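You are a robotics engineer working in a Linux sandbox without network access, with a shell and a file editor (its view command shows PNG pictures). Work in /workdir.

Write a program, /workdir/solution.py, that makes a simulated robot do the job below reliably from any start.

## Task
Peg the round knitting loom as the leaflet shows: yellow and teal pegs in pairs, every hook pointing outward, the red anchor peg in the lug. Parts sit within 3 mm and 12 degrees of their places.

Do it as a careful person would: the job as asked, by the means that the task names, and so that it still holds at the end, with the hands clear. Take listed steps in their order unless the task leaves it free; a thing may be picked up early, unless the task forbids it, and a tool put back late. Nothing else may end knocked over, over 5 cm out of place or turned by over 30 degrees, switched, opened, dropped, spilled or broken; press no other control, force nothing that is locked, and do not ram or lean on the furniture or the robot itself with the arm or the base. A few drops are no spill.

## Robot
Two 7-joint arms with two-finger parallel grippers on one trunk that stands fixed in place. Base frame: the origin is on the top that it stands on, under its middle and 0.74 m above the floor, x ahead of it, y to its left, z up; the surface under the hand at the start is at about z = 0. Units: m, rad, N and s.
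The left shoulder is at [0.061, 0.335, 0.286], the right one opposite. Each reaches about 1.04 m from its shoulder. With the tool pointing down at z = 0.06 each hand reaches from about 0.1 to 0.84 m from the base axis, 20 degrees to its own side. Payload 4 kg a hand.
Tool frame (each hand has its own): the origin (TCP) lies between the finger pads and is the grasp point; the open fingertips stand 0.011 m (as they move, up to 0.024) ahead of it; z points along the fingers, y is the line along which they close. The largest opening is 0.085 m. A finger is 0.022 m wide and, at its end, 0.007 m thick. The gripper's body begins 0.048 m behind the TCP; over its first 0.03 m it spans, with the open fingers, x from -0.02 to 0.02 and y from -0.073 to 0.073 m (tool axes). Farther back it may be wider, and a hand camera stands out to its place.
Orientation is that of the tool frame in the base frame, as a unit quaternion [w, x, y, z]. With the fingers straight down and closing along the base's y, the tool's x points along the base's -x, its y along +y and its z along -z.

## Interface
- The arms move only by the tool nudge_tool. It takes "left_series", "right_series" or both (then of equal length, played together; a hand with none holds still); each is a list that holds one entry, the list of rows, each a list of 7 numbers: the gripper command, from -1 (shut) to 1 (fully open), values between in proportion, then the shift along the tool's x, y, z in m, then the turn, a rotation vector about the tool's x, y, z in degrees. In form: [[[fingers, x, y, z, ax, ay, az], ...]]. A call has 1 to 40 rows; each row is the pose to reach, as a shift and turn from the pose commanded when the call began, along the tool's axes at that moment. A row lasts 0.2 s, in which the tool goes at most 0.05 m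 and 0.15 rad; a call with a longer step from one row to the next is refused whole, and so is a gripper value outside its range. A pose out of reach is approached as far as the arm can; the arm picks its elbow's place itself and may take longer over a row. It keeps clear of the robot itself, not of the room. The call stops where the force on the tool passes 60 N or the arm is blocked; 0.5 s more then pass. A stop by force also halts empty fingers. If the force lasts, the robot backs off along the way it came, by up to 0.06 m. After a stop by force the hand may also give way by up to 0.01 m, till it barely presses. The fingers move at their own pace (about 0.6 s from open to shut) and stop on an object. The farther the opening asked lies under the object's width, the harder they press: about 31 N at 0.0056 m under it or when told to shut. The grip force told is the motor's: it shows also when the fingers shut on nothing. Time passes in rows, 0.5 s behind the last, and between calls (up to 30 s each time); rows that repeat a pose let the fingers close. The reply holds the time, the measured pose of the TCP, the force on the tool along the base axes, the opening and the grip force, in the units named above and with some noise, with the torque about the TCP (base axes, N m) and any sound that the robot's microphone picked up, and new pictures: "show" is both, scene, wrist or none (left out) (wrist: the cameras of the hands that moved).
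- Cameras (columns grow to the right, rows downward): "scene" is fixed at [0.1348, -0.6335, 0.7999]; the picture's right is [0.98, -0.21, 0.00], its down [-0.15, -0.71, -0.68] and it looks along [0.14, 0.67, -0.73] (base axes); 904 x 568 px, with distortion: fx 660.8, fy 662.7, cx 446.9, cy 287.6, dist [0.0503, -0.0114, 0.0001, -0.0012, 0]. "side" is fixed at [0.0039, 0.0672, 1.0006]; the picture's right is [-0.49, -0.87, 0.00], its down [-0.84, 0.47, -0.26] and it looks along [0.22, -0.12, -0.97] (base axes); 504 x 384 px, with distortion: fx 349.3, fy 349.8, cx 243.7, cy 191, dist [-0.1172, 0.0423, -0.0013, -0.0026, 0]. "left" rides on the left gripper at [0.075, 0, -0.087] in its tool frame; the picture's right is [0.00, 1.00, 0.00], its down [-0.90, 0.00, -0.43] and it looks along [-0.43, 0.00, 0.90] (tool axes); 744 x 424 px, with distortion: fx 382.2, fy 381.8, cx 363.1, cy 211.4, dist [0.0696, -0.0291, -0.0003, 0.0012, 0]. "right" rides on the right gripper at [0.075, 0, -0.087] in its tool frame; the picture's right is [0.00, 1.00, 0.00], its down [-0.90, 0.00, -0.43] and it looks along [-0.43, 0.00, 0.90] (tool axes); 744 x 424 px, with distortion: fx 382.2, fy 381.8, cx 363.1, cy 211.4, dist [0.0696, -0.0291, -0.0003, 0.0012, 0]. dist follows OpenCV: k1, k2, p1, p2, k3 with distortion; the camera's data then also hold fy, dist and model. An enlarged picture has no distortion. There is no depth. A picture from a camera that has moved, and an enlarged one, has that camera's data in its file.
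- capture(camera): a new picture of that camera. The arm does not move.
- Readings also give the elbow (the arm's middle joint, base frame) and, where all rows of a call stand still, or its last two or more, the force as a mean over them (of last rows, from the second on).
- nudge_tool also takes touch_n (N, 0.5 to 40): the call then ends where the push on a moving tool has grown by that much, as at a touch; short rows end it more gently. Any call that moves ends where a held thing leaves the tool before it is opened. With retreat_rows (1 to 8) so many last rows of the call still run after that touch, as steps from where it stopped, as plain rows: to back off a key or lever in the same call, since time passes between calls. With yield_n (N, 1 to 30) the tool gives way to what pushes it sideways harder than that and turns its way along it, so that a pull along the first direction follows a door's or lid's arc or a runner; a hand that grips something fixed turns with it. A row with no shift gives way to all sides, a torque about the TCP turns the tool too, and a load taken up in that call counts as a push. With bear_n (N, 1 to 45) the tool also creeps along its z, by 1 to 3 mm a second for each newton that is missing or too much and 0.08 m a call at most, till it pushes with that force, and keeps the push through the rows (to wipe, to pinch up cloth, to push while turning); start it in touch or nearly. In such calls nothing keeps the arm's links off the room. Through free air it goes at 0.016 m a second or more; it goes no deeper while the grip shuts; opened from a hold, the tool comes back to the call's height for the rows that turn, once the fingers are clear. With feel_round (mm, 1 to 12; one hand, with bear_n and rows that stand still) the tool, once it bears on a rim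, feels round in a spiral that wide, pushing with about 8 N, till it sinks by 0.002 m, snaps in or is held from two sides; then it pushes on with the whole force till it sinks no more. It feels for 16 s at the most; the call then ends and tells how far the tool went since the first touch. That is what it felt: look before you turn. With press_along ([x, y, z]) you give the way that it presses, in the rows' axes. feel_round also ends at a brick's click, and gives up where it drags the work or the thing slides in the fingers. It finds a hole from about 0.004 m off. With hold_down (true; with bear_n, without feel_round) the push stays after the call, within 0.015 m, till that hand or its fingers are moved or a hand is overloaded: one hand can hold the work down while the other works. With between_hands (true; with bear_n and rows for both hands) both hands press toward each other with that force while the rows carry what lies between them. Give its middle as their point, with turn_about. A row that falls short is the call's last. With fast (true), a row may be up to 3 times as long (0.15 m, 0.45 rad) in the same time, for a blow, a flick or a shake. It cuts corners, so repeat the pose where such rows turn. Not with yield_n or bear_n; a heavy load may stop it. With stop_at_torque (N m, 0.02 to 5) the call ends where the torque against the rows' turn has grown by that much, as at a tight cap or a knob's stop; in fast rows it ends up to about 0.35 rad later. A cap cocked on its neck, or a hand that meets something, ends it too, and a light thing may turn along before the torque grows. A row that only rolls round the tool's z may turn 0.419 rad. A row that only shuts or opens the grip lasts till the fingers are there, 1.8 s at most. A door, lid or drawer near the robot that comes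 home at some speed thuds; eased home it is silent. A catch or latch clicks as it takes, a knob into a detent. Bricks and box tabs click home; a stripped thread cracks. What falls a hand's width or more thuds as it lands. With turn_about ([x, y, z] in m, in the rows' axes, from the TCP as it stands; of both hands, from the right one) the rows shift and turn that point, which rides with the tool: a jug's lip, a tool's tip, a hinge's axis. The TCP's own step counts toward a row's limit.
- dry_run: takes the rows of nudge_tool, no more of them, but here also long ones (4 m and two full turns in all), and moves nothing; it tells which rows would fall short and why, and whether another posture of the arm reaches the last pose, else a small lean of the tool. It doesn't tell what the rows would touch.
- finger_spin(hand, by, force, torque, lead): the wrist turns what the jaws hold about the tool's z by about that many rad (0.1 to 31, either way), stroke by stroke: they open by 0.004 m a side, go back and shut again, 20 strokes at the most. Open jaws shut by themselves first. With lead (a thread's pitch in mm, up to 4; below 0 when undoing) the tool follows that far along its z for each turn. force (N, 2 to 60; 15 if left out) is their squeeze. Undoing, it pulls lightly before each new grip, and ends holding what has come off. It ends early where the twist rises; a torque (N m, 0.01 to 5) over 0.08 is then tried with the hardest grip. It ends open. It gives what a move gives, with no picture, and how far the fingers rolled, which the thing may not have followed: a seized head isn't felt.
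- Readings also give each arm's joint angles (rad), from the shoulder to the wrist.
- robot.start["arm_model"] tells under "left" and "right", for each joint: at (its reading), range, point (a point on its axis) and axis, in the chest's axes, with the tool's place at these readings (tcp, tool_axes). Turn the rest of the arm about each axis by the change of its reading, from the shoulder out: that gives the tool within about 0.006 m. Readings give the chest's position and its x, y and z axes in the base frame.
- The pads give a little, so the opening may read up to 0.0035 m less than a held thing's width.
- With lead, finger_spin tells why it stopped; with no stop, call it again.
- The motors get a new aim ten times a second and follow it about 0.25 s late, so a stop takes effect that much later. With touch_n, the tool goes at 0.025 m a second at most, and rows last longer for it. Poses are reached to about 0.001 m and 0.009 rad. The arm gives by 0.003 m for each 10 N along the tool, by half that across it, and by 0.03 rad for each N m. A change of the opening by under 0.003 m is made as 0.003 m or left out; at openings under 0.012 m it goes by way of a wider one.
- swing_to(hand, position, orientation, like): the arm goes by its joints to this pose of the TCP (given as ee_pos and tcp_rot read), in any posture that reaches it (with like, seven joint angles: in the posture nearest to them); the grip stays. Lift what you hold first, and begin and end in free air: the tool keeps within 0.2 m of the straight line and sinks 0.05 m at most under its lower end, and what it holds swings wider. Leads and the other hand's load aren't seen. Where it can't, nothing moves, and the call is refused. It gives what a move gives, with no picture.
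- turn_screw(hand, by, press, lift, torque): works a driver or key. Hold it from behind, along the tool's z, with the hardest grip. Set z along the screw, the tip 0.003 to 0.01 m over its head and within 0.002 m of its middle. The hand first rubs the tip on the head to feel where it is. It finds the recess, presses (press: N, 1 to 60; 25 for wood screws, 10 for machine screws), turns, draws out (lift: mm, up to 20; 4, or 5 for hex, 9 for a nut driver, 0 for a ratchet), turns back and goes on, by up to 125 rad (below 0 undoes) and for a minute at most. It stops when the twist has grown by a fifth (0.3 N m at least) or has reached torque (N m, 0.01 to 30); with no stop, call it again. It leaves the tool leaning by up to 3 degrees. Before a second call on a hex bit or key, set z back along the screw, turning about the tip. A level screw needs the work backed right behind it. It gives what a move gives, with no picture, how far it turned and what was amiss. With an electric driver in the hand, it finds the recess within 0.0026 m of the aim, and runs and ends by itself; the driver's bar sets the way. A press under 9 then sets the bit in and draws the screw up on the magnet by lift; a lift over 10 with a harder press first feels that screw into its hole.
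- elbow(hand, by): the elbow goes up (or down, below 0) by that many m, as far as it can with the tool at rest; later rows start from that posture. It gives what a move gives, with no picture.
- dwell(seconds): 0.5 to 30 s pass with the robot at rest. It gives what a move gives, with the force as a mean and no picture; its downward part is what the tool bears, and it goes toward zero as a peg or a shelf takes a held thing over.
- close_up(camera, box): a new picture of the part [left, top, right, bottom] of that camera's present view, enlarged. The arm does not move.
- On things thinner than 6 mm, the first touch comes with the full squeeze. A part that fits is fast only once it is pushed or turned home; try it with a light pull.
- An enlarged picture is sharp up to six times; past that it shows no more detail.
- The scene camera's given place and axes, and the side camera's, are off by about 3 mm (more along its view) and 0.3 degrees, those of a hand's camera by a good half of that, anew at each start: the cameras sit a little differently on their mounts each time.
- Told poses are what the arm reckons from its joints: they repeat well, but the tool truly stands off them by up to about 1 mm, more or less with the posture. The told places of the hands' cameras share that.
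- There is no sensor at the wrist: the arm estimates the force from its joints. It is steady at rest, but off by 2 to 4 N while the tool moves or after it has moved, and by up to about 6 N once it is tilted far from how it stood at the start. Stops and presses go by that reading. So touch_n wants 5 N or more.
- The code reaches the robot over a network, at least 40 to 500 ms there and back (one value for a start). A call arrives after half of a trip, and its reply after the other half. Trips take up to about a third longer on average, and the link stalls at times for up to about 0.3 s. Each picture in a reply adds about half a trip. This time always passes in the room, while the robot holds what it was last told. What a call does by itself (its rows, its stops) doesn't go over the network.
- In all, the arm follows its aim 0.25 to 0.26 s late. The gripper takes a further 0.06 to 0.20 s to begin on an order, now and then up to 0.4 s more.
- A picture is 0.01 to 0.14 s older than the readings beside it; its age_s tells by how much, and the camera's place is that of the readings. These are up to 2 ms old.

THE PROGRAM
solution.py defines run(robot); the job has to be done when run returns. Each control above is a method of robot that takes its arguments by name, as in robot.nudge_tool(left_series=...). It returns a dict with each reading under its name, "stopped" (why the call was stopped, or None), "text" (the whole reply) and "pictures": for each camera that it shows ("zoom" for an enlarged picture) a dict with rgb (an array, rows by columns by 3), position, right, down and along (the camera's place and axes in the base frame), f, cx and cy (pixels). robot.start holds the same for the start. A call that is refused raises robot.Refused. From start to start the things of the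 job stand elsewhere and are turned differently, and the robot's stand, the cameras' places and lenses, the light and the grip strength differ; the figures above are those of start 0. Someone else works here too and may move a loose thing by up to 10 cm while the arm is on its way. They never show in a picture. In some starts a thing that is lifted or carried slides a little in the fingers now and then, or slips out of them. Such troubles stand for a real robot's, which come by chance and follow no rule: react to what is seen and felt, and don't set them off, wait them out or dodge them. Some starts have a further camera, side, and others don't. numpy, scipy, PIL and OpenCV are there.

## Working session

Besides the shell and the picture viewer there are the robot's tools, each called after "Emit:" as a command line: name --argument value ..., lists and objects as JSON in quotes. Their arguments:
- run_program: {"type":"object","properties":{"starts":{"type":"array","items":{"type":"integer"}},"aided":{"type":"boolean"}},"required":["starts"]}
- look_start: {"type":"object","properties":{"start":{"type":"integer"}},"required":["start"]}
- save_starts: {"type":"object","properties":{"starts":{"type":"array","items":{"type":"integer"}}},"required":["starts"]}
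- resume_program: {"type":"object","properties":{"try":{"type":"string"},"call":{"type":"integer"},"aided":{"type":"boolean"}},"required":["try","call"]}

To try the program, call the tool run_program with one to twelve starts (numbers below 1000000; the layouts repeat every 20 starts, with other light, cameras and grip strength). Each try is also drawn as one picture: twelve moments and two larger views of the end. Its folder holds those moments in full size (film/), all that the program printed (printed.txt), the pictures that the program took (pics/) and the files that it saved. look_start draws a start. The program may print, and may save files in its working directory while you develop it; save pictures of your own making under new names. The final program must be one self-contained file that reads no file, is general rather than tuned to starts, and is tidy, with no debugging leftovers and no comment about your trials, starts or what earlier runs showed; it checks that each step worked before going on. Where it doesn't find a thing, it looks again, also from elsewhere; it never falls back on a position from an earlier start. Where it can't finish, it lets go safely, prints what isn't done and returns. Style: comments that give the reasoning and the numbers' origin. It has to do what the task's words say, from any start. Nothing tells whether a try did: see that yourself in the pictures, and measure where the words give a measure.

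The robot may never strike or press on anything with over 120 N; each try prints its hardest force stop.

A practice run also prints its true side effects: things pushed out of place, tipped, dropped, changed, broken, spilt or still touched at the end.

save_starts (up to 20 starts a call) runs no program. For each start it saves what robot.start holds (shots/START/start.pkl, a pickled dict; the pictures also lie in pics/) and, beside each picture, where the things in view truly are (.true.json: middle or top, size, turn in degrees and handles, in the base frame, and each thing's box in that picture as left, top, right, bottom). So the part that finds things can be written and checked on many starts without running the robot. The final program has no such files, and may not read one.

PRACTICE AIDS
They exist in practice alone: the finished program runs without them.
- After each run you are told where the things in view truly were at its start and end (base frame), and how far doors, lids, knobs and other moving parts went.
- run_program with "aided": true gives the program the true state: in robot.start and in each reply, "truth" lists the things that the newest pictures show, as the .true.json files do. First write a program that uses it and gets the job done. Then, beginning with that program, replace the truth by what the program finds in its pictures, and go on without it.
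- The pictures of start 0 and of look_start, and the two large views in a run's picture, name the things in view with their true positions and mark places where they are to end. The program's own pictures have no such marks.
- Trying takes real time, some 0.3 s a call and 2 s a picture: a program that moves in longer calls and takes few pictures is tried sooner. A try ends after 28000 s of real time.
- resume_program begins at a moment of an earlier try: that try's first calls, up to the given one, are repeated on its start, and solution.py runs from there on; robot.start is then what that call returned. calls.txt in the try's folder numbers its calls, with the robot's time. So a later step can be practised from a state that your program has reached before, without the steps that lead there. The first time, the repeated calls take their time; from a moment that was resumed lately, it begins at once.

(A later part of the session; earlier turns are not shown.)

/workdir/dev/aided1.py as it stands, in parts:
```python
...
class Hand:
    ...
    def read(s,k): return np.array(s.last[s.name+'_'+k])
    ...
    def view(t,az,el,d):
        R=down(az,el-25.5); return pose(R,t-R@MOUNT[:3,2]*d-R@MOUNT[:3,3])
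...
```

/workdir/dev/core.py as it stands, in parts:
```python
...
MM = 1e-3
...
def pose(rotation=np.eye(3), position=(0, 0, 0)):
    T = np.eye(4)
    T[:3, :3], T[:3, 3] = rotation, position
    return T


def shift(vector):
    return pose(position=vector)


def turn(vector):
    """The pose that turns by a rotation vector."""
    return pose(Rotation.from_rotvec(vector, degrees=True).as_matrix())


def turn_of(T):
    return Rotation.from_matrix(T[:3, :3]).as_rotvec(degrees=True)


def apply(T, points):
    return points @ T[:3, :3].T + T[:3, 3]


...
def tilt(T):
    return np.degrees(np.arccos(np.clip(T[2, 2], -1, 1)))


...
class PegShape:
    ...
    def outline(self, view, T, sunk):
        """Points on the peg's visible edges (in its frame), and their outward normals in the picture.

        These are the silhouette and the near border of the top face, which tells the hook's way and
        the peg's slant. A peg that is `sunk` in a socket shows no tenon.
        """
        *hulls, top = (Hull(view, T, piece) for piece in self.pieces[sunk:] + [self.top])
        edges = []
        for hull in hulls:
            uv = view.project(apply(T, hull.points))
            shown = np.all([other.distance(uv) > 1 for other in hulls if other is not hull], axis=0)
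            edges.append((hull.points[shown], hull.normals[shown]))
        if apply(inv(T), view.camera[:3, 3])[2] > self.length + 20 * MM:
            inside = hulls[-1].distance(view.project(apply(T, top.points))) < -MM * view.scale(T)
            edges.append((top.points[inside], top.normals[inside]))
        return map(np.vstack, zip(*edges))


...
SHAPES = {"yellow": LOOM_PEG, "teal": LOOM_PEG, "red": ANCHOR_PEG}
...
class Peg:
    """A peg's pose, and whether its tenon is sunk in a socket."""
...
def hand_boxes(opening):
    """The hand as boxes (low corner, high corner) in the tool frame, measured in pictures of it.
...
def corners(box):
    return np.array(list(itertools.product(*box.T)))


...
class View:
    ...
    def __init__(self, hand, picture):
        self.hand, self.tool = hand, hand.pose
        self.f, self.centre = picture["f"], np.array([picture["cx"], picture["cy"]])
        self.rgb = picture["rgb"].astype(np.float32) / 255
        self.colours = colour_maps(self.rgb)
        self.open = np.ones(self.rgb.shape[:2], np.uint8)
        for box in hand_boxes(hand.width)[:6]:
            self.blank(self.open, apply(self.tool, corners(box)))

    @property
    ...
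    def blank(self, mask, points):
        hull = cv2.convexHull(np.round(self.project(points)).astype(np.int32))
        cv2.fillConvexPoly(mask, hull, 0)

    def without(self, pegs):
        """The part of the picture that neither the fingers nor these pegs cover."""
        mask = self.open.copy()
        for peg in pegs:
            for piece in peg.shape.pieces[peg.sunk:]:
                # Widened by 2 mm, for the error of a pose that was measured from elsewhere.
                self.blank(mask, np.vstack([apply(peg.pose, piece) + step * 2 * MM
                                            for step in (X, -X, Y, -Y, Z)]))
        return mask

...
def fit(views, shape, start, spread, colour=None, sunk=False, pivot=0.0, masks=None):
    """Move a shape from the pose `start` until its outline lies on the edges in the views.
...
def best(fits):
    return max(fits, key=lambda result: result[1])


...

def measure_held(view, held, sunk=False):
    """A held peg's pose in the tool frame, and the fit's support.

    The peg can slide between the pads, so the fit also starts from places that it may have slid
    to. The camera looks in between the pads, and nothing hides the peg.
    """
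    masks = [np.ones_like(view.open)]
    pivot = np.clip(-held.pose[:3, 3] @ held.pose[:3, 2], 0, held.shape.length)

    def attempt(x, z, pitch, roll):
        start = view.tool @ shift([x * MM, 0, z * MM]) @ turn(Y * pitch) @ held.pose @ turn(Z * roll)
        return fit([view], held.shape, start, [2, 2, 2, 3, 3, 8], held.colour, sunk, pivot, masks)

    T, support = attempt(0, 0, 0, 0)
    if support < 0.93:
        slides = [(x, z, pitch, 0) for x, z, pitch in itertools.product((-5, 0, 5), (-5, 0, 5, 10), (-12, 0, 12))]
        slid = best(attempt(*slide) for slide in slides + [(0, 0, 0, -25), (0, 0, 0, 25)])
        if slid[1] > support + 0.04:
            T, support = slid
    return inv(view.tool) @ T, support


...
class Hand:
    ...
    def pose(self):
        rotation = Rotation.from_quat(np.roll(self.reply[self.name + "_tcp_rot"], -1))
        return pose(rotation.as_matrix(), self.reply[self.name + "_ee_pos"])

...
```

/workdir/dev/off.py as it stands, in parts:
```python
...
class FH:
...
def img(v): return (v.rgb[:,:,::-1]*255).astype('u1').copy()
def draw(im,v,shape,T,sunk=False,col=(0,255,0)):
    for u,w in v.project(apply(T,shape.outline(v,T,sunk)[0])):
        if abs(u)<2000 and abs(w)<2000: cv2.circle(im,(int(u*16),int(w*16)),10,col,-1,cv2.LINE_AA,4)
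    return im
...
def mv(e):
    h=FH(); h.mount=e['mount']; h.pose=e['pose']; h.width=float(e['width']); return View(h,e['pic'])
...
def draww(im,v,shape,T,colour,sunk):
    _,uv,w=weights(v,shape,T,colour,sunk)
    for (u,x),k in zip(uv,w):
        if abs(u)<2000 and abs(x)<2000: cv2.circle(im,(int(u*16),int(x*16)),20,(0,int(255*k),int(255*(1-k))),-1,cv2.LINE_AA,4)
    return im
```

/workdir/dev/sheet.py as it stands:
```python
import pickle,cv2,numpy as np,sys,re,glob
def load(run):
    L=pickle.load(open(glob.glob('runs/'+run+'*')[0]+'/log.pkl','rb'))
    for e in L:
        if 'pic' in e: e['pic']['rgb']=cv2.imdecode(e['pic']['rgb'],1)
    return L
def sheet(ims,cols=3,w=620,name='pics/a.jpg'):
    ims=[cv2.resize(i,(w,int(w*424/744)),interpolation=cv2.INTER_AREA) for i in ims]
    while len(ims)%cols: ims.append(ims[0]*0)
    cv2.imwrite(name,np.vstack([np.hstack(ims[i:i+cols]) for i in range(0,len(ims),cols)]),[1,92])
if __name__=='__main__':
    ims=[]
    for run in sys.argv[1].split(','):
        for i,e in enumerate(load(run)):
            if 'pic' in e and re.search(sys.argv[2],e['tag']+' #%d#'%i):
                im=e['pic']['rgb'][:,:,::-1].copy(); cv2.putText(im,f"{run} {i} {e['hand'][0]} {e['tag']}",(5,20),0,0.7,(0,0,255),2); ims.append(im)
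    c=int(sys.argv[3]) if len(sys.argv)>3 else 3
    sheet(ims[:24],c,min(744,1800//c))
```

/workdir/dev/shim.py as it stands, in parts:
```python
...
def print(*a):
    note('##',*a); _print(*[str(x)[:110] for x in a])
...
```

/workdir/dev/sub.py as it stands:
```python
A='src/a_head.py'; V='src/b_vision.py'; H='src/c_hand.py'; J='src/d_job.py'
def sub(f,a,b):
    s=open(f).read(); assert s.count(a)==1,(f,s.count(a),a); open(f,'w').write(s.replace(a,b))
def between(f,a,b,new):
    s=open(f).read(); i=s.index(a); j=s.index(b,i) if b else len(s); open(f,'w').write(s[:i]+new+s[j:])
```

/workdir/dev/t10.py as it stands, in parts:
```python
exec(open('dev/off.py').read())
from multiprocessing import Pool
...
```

```bash
cd /workdir && cat > dev/t11.py <<'EOF'
exec(open('dev/off.py').read())
ims=[]
for spec in sys.argv[1:]:
    run,ids=spec.split(':'); L=load(run)
    for i in map(int,ids.split(',')):
        e=L[i]; v=mv(e); im=img(v)
        if e['held']: c,T=e['held']; T2,s=measure_held(v,Peg(c,T)); draw(im,v,SHAPES[c],v.tool@T,col=(255,0,255)); draww(im,v,SHAPES[c],v.tool@T2,c,False)
        cv2.putText(im,f"{run} {i} {e['hand'][0]} {e['tag']}",(5,20),0,0.7,(0,0,255),2); ims.append(im)
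sheet(ims,3,620)
EOF
python3 dev/t11.py 011_start7:40,41,42 011_start9:75,76,77 011_start10:112,113,114
```

```text
Traceback (most recent call last):
  File "/workdir/dev/t11.py", line 7, in <module>
    if e['held']: c,T=e['held']; T2,s=measure_held(v,Peg(c,T)); draw(im,v,SHAPES[c],v.tool@T,col=(255,0,255)); draww(im,v,SHAPES[c],v.tool@T2,c,False)
                                                                ~~~~^^^^^^^^^^^^^^^^^^^^^^^^^^^^^^^^^^^^^^^^^
  File "<string>", line 19, in draw
TypeError: 'map' object is not subscriptable
```

View /workdir/pics/a.jpg

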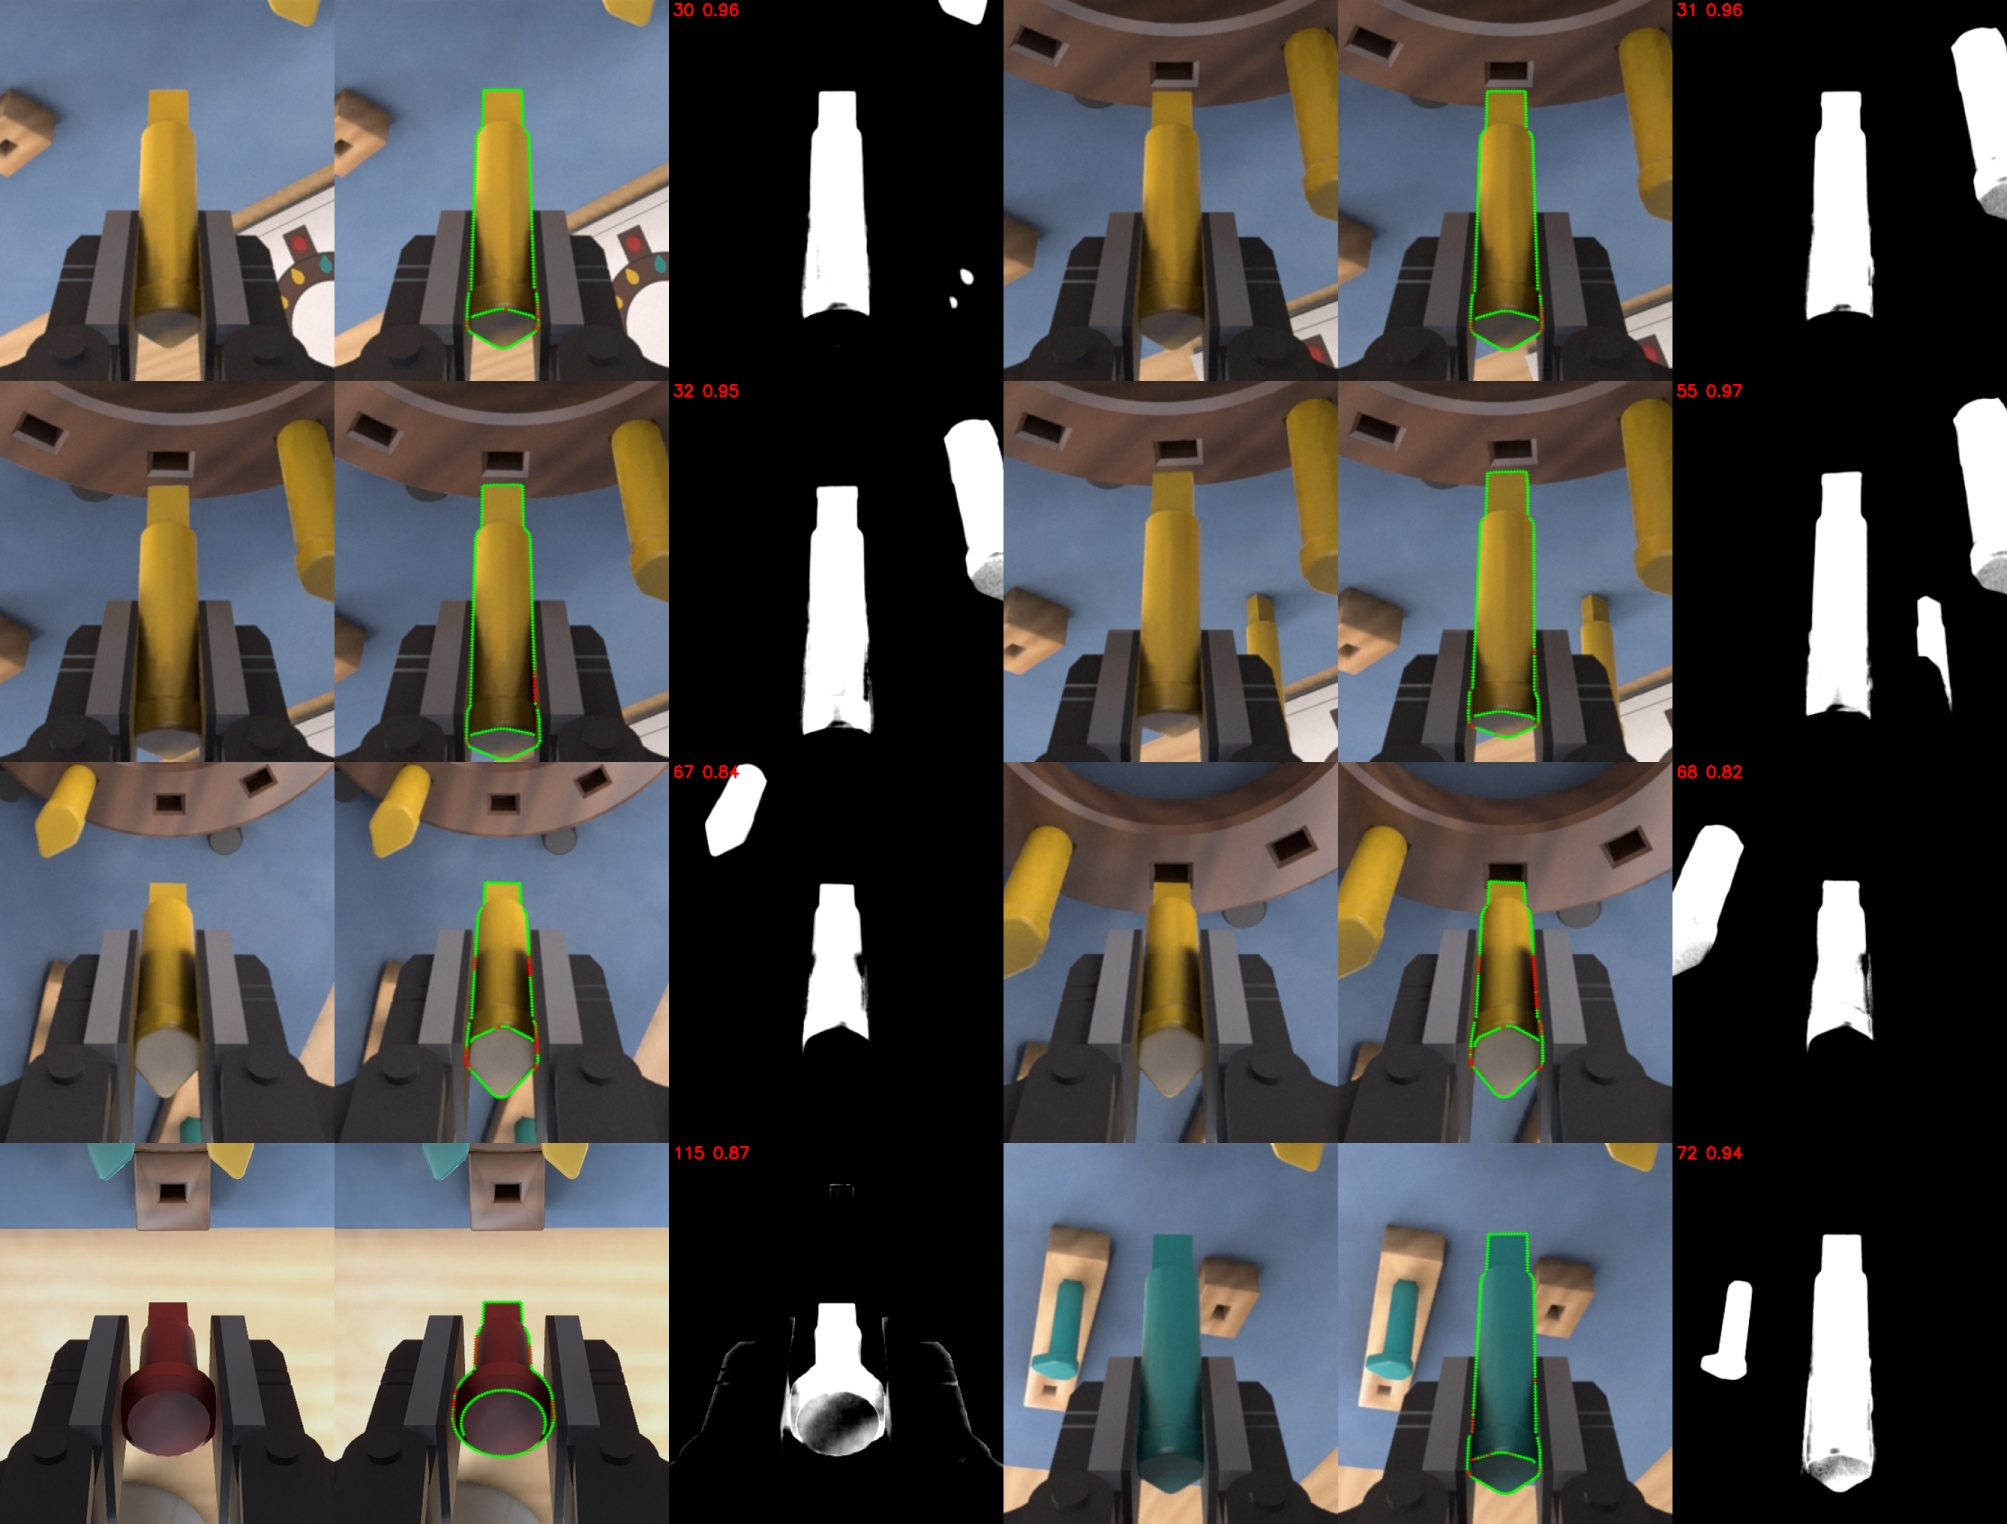

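```bash
cd /workdir && python3 - <<'EOF'
exec(open('dev/sub.py').read())
sub(A,'return map(np.vstack, zip(*edges))','return [np.vstack(part) for part in zip(*edges)]')
EOF
python3 dev/t11.py 011_start7:40,41,42 011_start9:75,76,77 011_start10:112,113,114 && echo ok
```

```text
ok
```

View /workdir/pics/a.jpg

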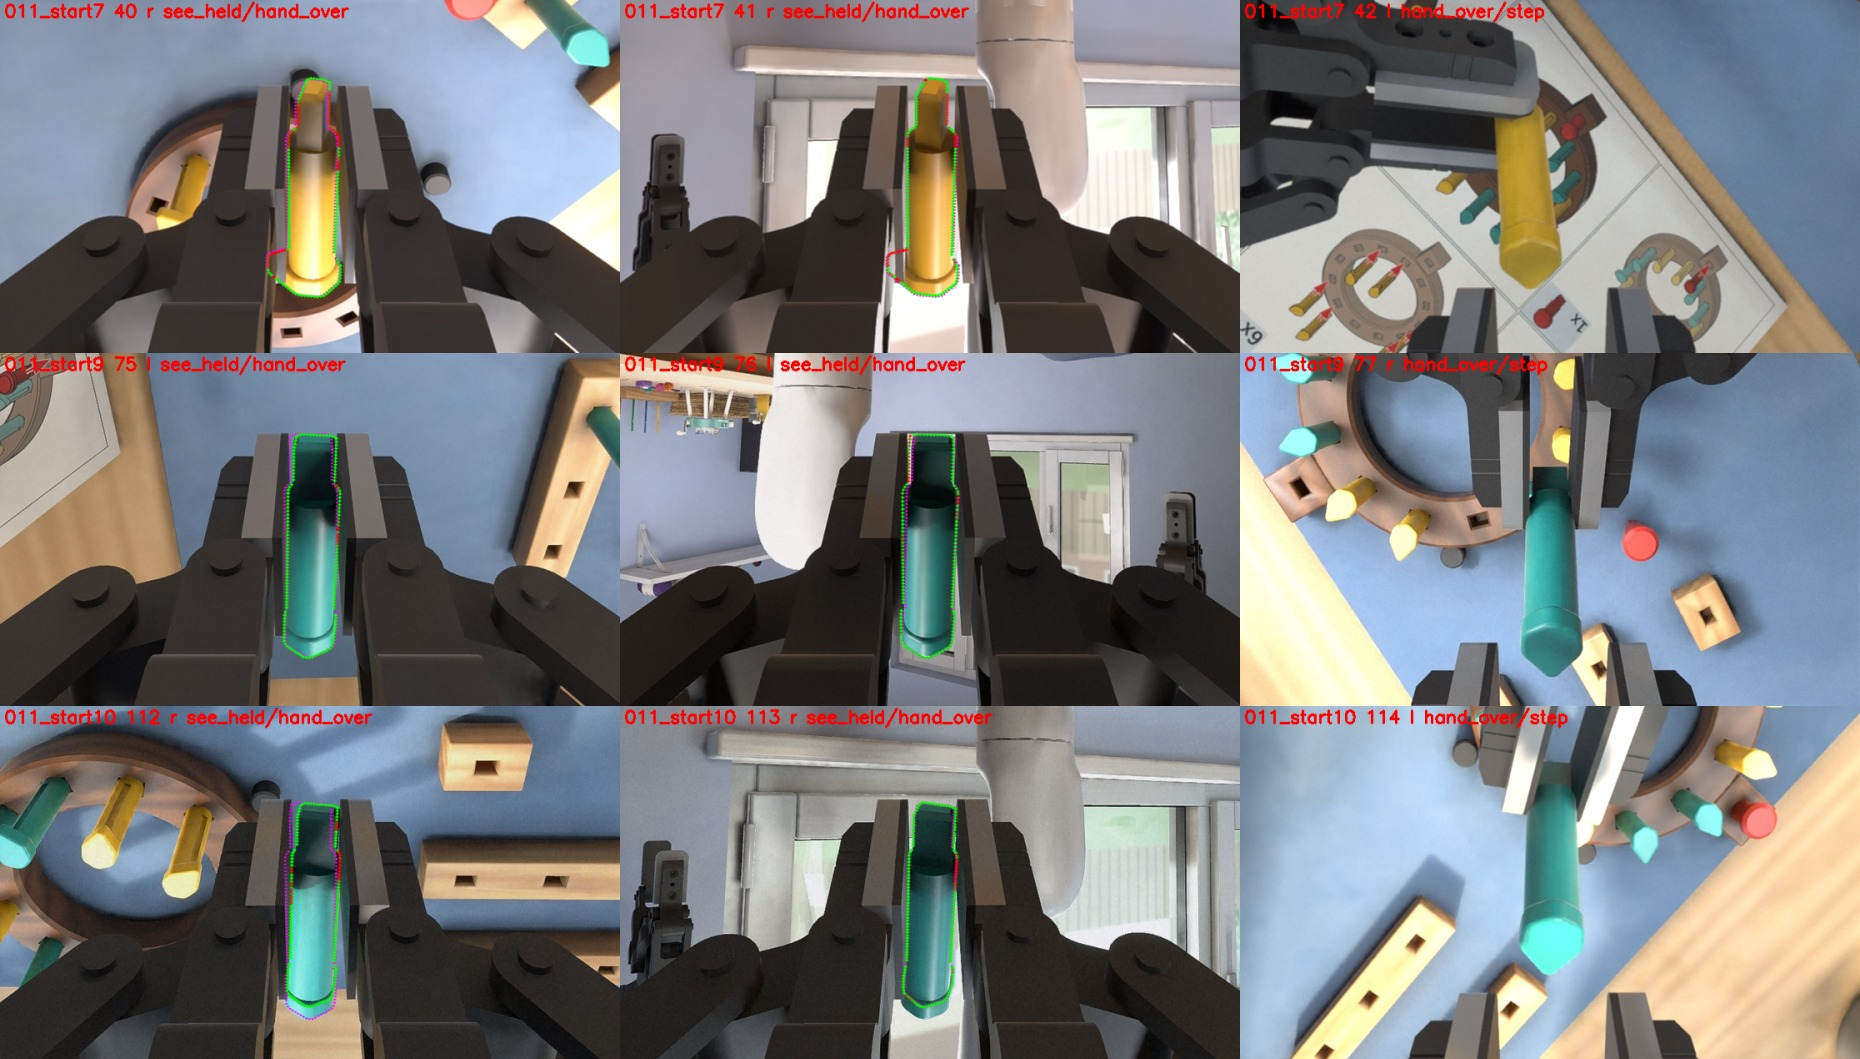

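```bash
cd /workdir && python3 - <<'EOF'
exec(open('dev/sub.py').read())
between(V,'def measure_held',None,'''def measure_held(view, hand, sunk=False):
    """The pose, in its tool frame, of the peg that a hand holds, and the fit's support.

    The peg can slide and turn between the pads, so the fit also starts from where that may have
    brought it.
    """
    held, tool = hand.held, hand.pose
    # A hand's own camera looks in between the pads, and nothing hides the peg from it.
    masks = [np.ones_like(view.open) if view.hand is hand else view.open & view.past_fingers(hand)]
    pivot = np.clip(-held.pose[:3, 3] @ held.pose[:3, 2], 0, held.shape.length)

    def attempt(x, z, pitch, roll):
        start = tool @ shift([x * MM, 0, z * MM]) @ turn(Y * pitch) @ held.pose @ turn(Z * roll)
        return fit([view], held.shape, start, [2, 2, 2, 3, 3, 8], held.colour, sunk, pivot, masks)

    slides = list(itertools.product((-5, 0, 5), (-5, 0, 5, 10), (-12, 0, 12), [0]))
    slides += [(0, 0, 0, roll) for roll in (-60, -30, 30, 60, 90)]
    far = list(itertools.product((-10, 0, 10), (-5, 5, 15), (-40, -25, 25, 40), [0]))
    T, support = attempt(0, 0, 0, 0)
    for starts, enough in ((slides, 0.93), (far, 0.75)):
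        if support < enough:
            slid = best(attempt(*start) for start in starts)
            if slid[1] > support + 0.04:
                T, support = slid
    return inv(tool) @ T, support


''')
sub(V,'''        self.open = np.ones(self.rgb.shape[:2], np.uint8)
        for box in hand_boxes(hand.width)[:6]:
            self.blank(self.open, apply(self.tool, corners(box)))
''','''        self.open = self.past_fingers(hand)
''')
sub(V,'''    def without(self, pegs):''','''    def past_fingers(self, hand):
        """The part of the picture that a hand's fingers leave open."""
        mask = np.ones(self.rgb.shape[:2], np.uint8)
        for box in hand_boxes(hand.width)[:6]:
            self.blank(mask, apply(hand.pose, corners(box)))
        return mask

    def without(self, pegs):''')
EOF
cat > dev/t12.py <<'EOF'
exec(open('dev/off.py').read())
rng=np.random.default_rng(0); ims=[]
for run in ['010_start3','011_start4','011_start7','011_start9','011_start10','011_start11']:
    L=load(run); n=0
    for i,e in enumerate(L):
        if e['tag'].startswith('hand_over') and L[i-3]['tag'].startswith('pick'):
            g=FH(); g.pose=L[i-1]['pose']; g.width=L[i-1]['width']; c,T0=L[i-2]['held']; v=mv(e)
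            for k in range(3):
                S=shift([rng.uniform(-6,6)*MM,0,rng.uniform(-6,6)*MM])@turn(Y*rng.uniform(-14,14)) if k else np.eye(4)
                g.held=Peg(c,S@T0); T,s=measure_held(v,g); W=g.pose@T; m=apply(W,np.array([.00205,0,.029])); t=min([t for t in e['truth'] if 'peg' in t['name']],key=lambda t:norm(t['centre']-m))
                D=inv(T0)@T; print(run,i,k,'%.2f'%s,(t['centre']-m)*1e3,t['tilt'],round(tilt(W)),'roll',turn_of(D).round())
EOF
python3 dev/t12.py
```

```text
010_start3 52 0 0.90 [ 0.29 -0.33  2.41] 31 32 roll [ 0. -0.  4.]
010_start3 52 1 0.91 [ 0.38 -0.24  2.75] 31 32 roll [ 0. -0.  4.]
010_start3 52 2 0.91 [ 0.35 -0.28  2.65] 31 32 roll [ 0. -0.  4.]
010_start3 104 0 0.62 [-2.23  2.13  0.78] 60 57 roll [-1.  3. -3.]
010_start3 104 1 0.71 [-1.32  0.06  1.01] 60 59 roll [-2.  1. -3.]
010_start3 104 2 0.70 [ 1.31 -6.06 -1.59] 60 51 roll [-9.  5. -8.]
011_start4 27 0 0.97 [ 1.17 -0.96 -0.68] 31 34 roll [ 0. -3.  1.]
011_start4 27 1 0.97 [ 1.06 -0.44 -0.06] 31 33 roll [ 0. -2.  1.]
011_start4 27 2 0.97 [ 1.08 -0.44 -0.12] 31 33 roll [ 0. -2.  1.]
011_start7 42 0 0.96 [-0.19  1.29 -0.29] 31 31 roll [1. 1. 1.]
011_start7 42 1 0.96 [-0.26  1.25 -0.24] 31 31 roll [1. 1. 1.]
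011_start7 42 2 0.93 [ 0.36  0.87 -1.06] 31 31 roll [ 1. -0.  8.]
011_start9 77 0 0.89 [-0.95  0.35  0.4 ] 30 30 roll [ 1. -1.  3.]
011_start9 77 1 0.91 [-0.99  0.1  -0.28] 30 30 roll [ 1. -1.  2.]
011_start9 77 2 0.89 [-0.9   0.48  0.83] 30 30 roll [ 1. -1.  3.]
011_start9 93 0 0.93 [-0.7  -0.16 -0.01] 31 31 roll [ 0. -1.  8.]
011_start9 93 1 0.96 [-0.87 -0.55 -1.26] 31 30 roll [ 0. -2.  8.]
011_start9 93 2 0.96 [-0.86 -0.52 -1.12] 31 30 roll [ 0. -2.  8.]
011_start10 52 0 1.00 [-0.11  0.95  0.85] 30 30 roll [ 1.  2. -8.]
011_start10 52 1 1.00 [-0.16  0.89  0.8 ] 30 30 roll [ 1.  2. -8.]
011_start10 52 2 1.00 [-0.1   0.95  0.85] 30 30 roll [ 1.  2. -8.]
011_start10 87 0 0.98 [-0.54  0.59  0.11] 31 30 roll [ 0. -0. 12.]
011_start10 87 1 0.98 [-0.56  0.61  0.03] 31 30 roll [ 0. -0. 12.]
011_start10 87 2 0.99 [-0.66  0.68 -0.28] 31 30 roll [ 0. -1. 12.]
011_start10 114 0 0.91 [-0.98  0.03 -0.4 ] 29 28 roll [ 2. -2.  8.]
011_start10 114 1 0.91 [-1.06  0.08 -0.7 ] 29 28 roll [ 2. -2.  8.]
011_start10 114 2 0.89 [ 1.09 -2.5   1.42] 29 22 roll [ 3. -8.  0.]
011_start10 132 0 0.98 [-0.05  0.7  -0.16] 28 27 roll [-0. -1. 13.]
011_start10 132 1 0.99 [-0.11  0.74 -0.34] 28 27 roll [-0. -1. 13.]
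011_start10 132 2 0.99 [-0.1   0.74 -0.33] 28 27 roll [-0. -1. 13.]
011_start11 87 0 0.90 [-0.63  1.45  0.93] 30 30 roll [-0.  0. -3.]
011_start11 87 1 0.90 [-0.57  1.51  1.17] 30 30 roll [-0.  0. -3.]
011_start11 87 2 0.90 [-0.6   1.48  1.06] 30 30 roll [-0.  0. -3.]
```

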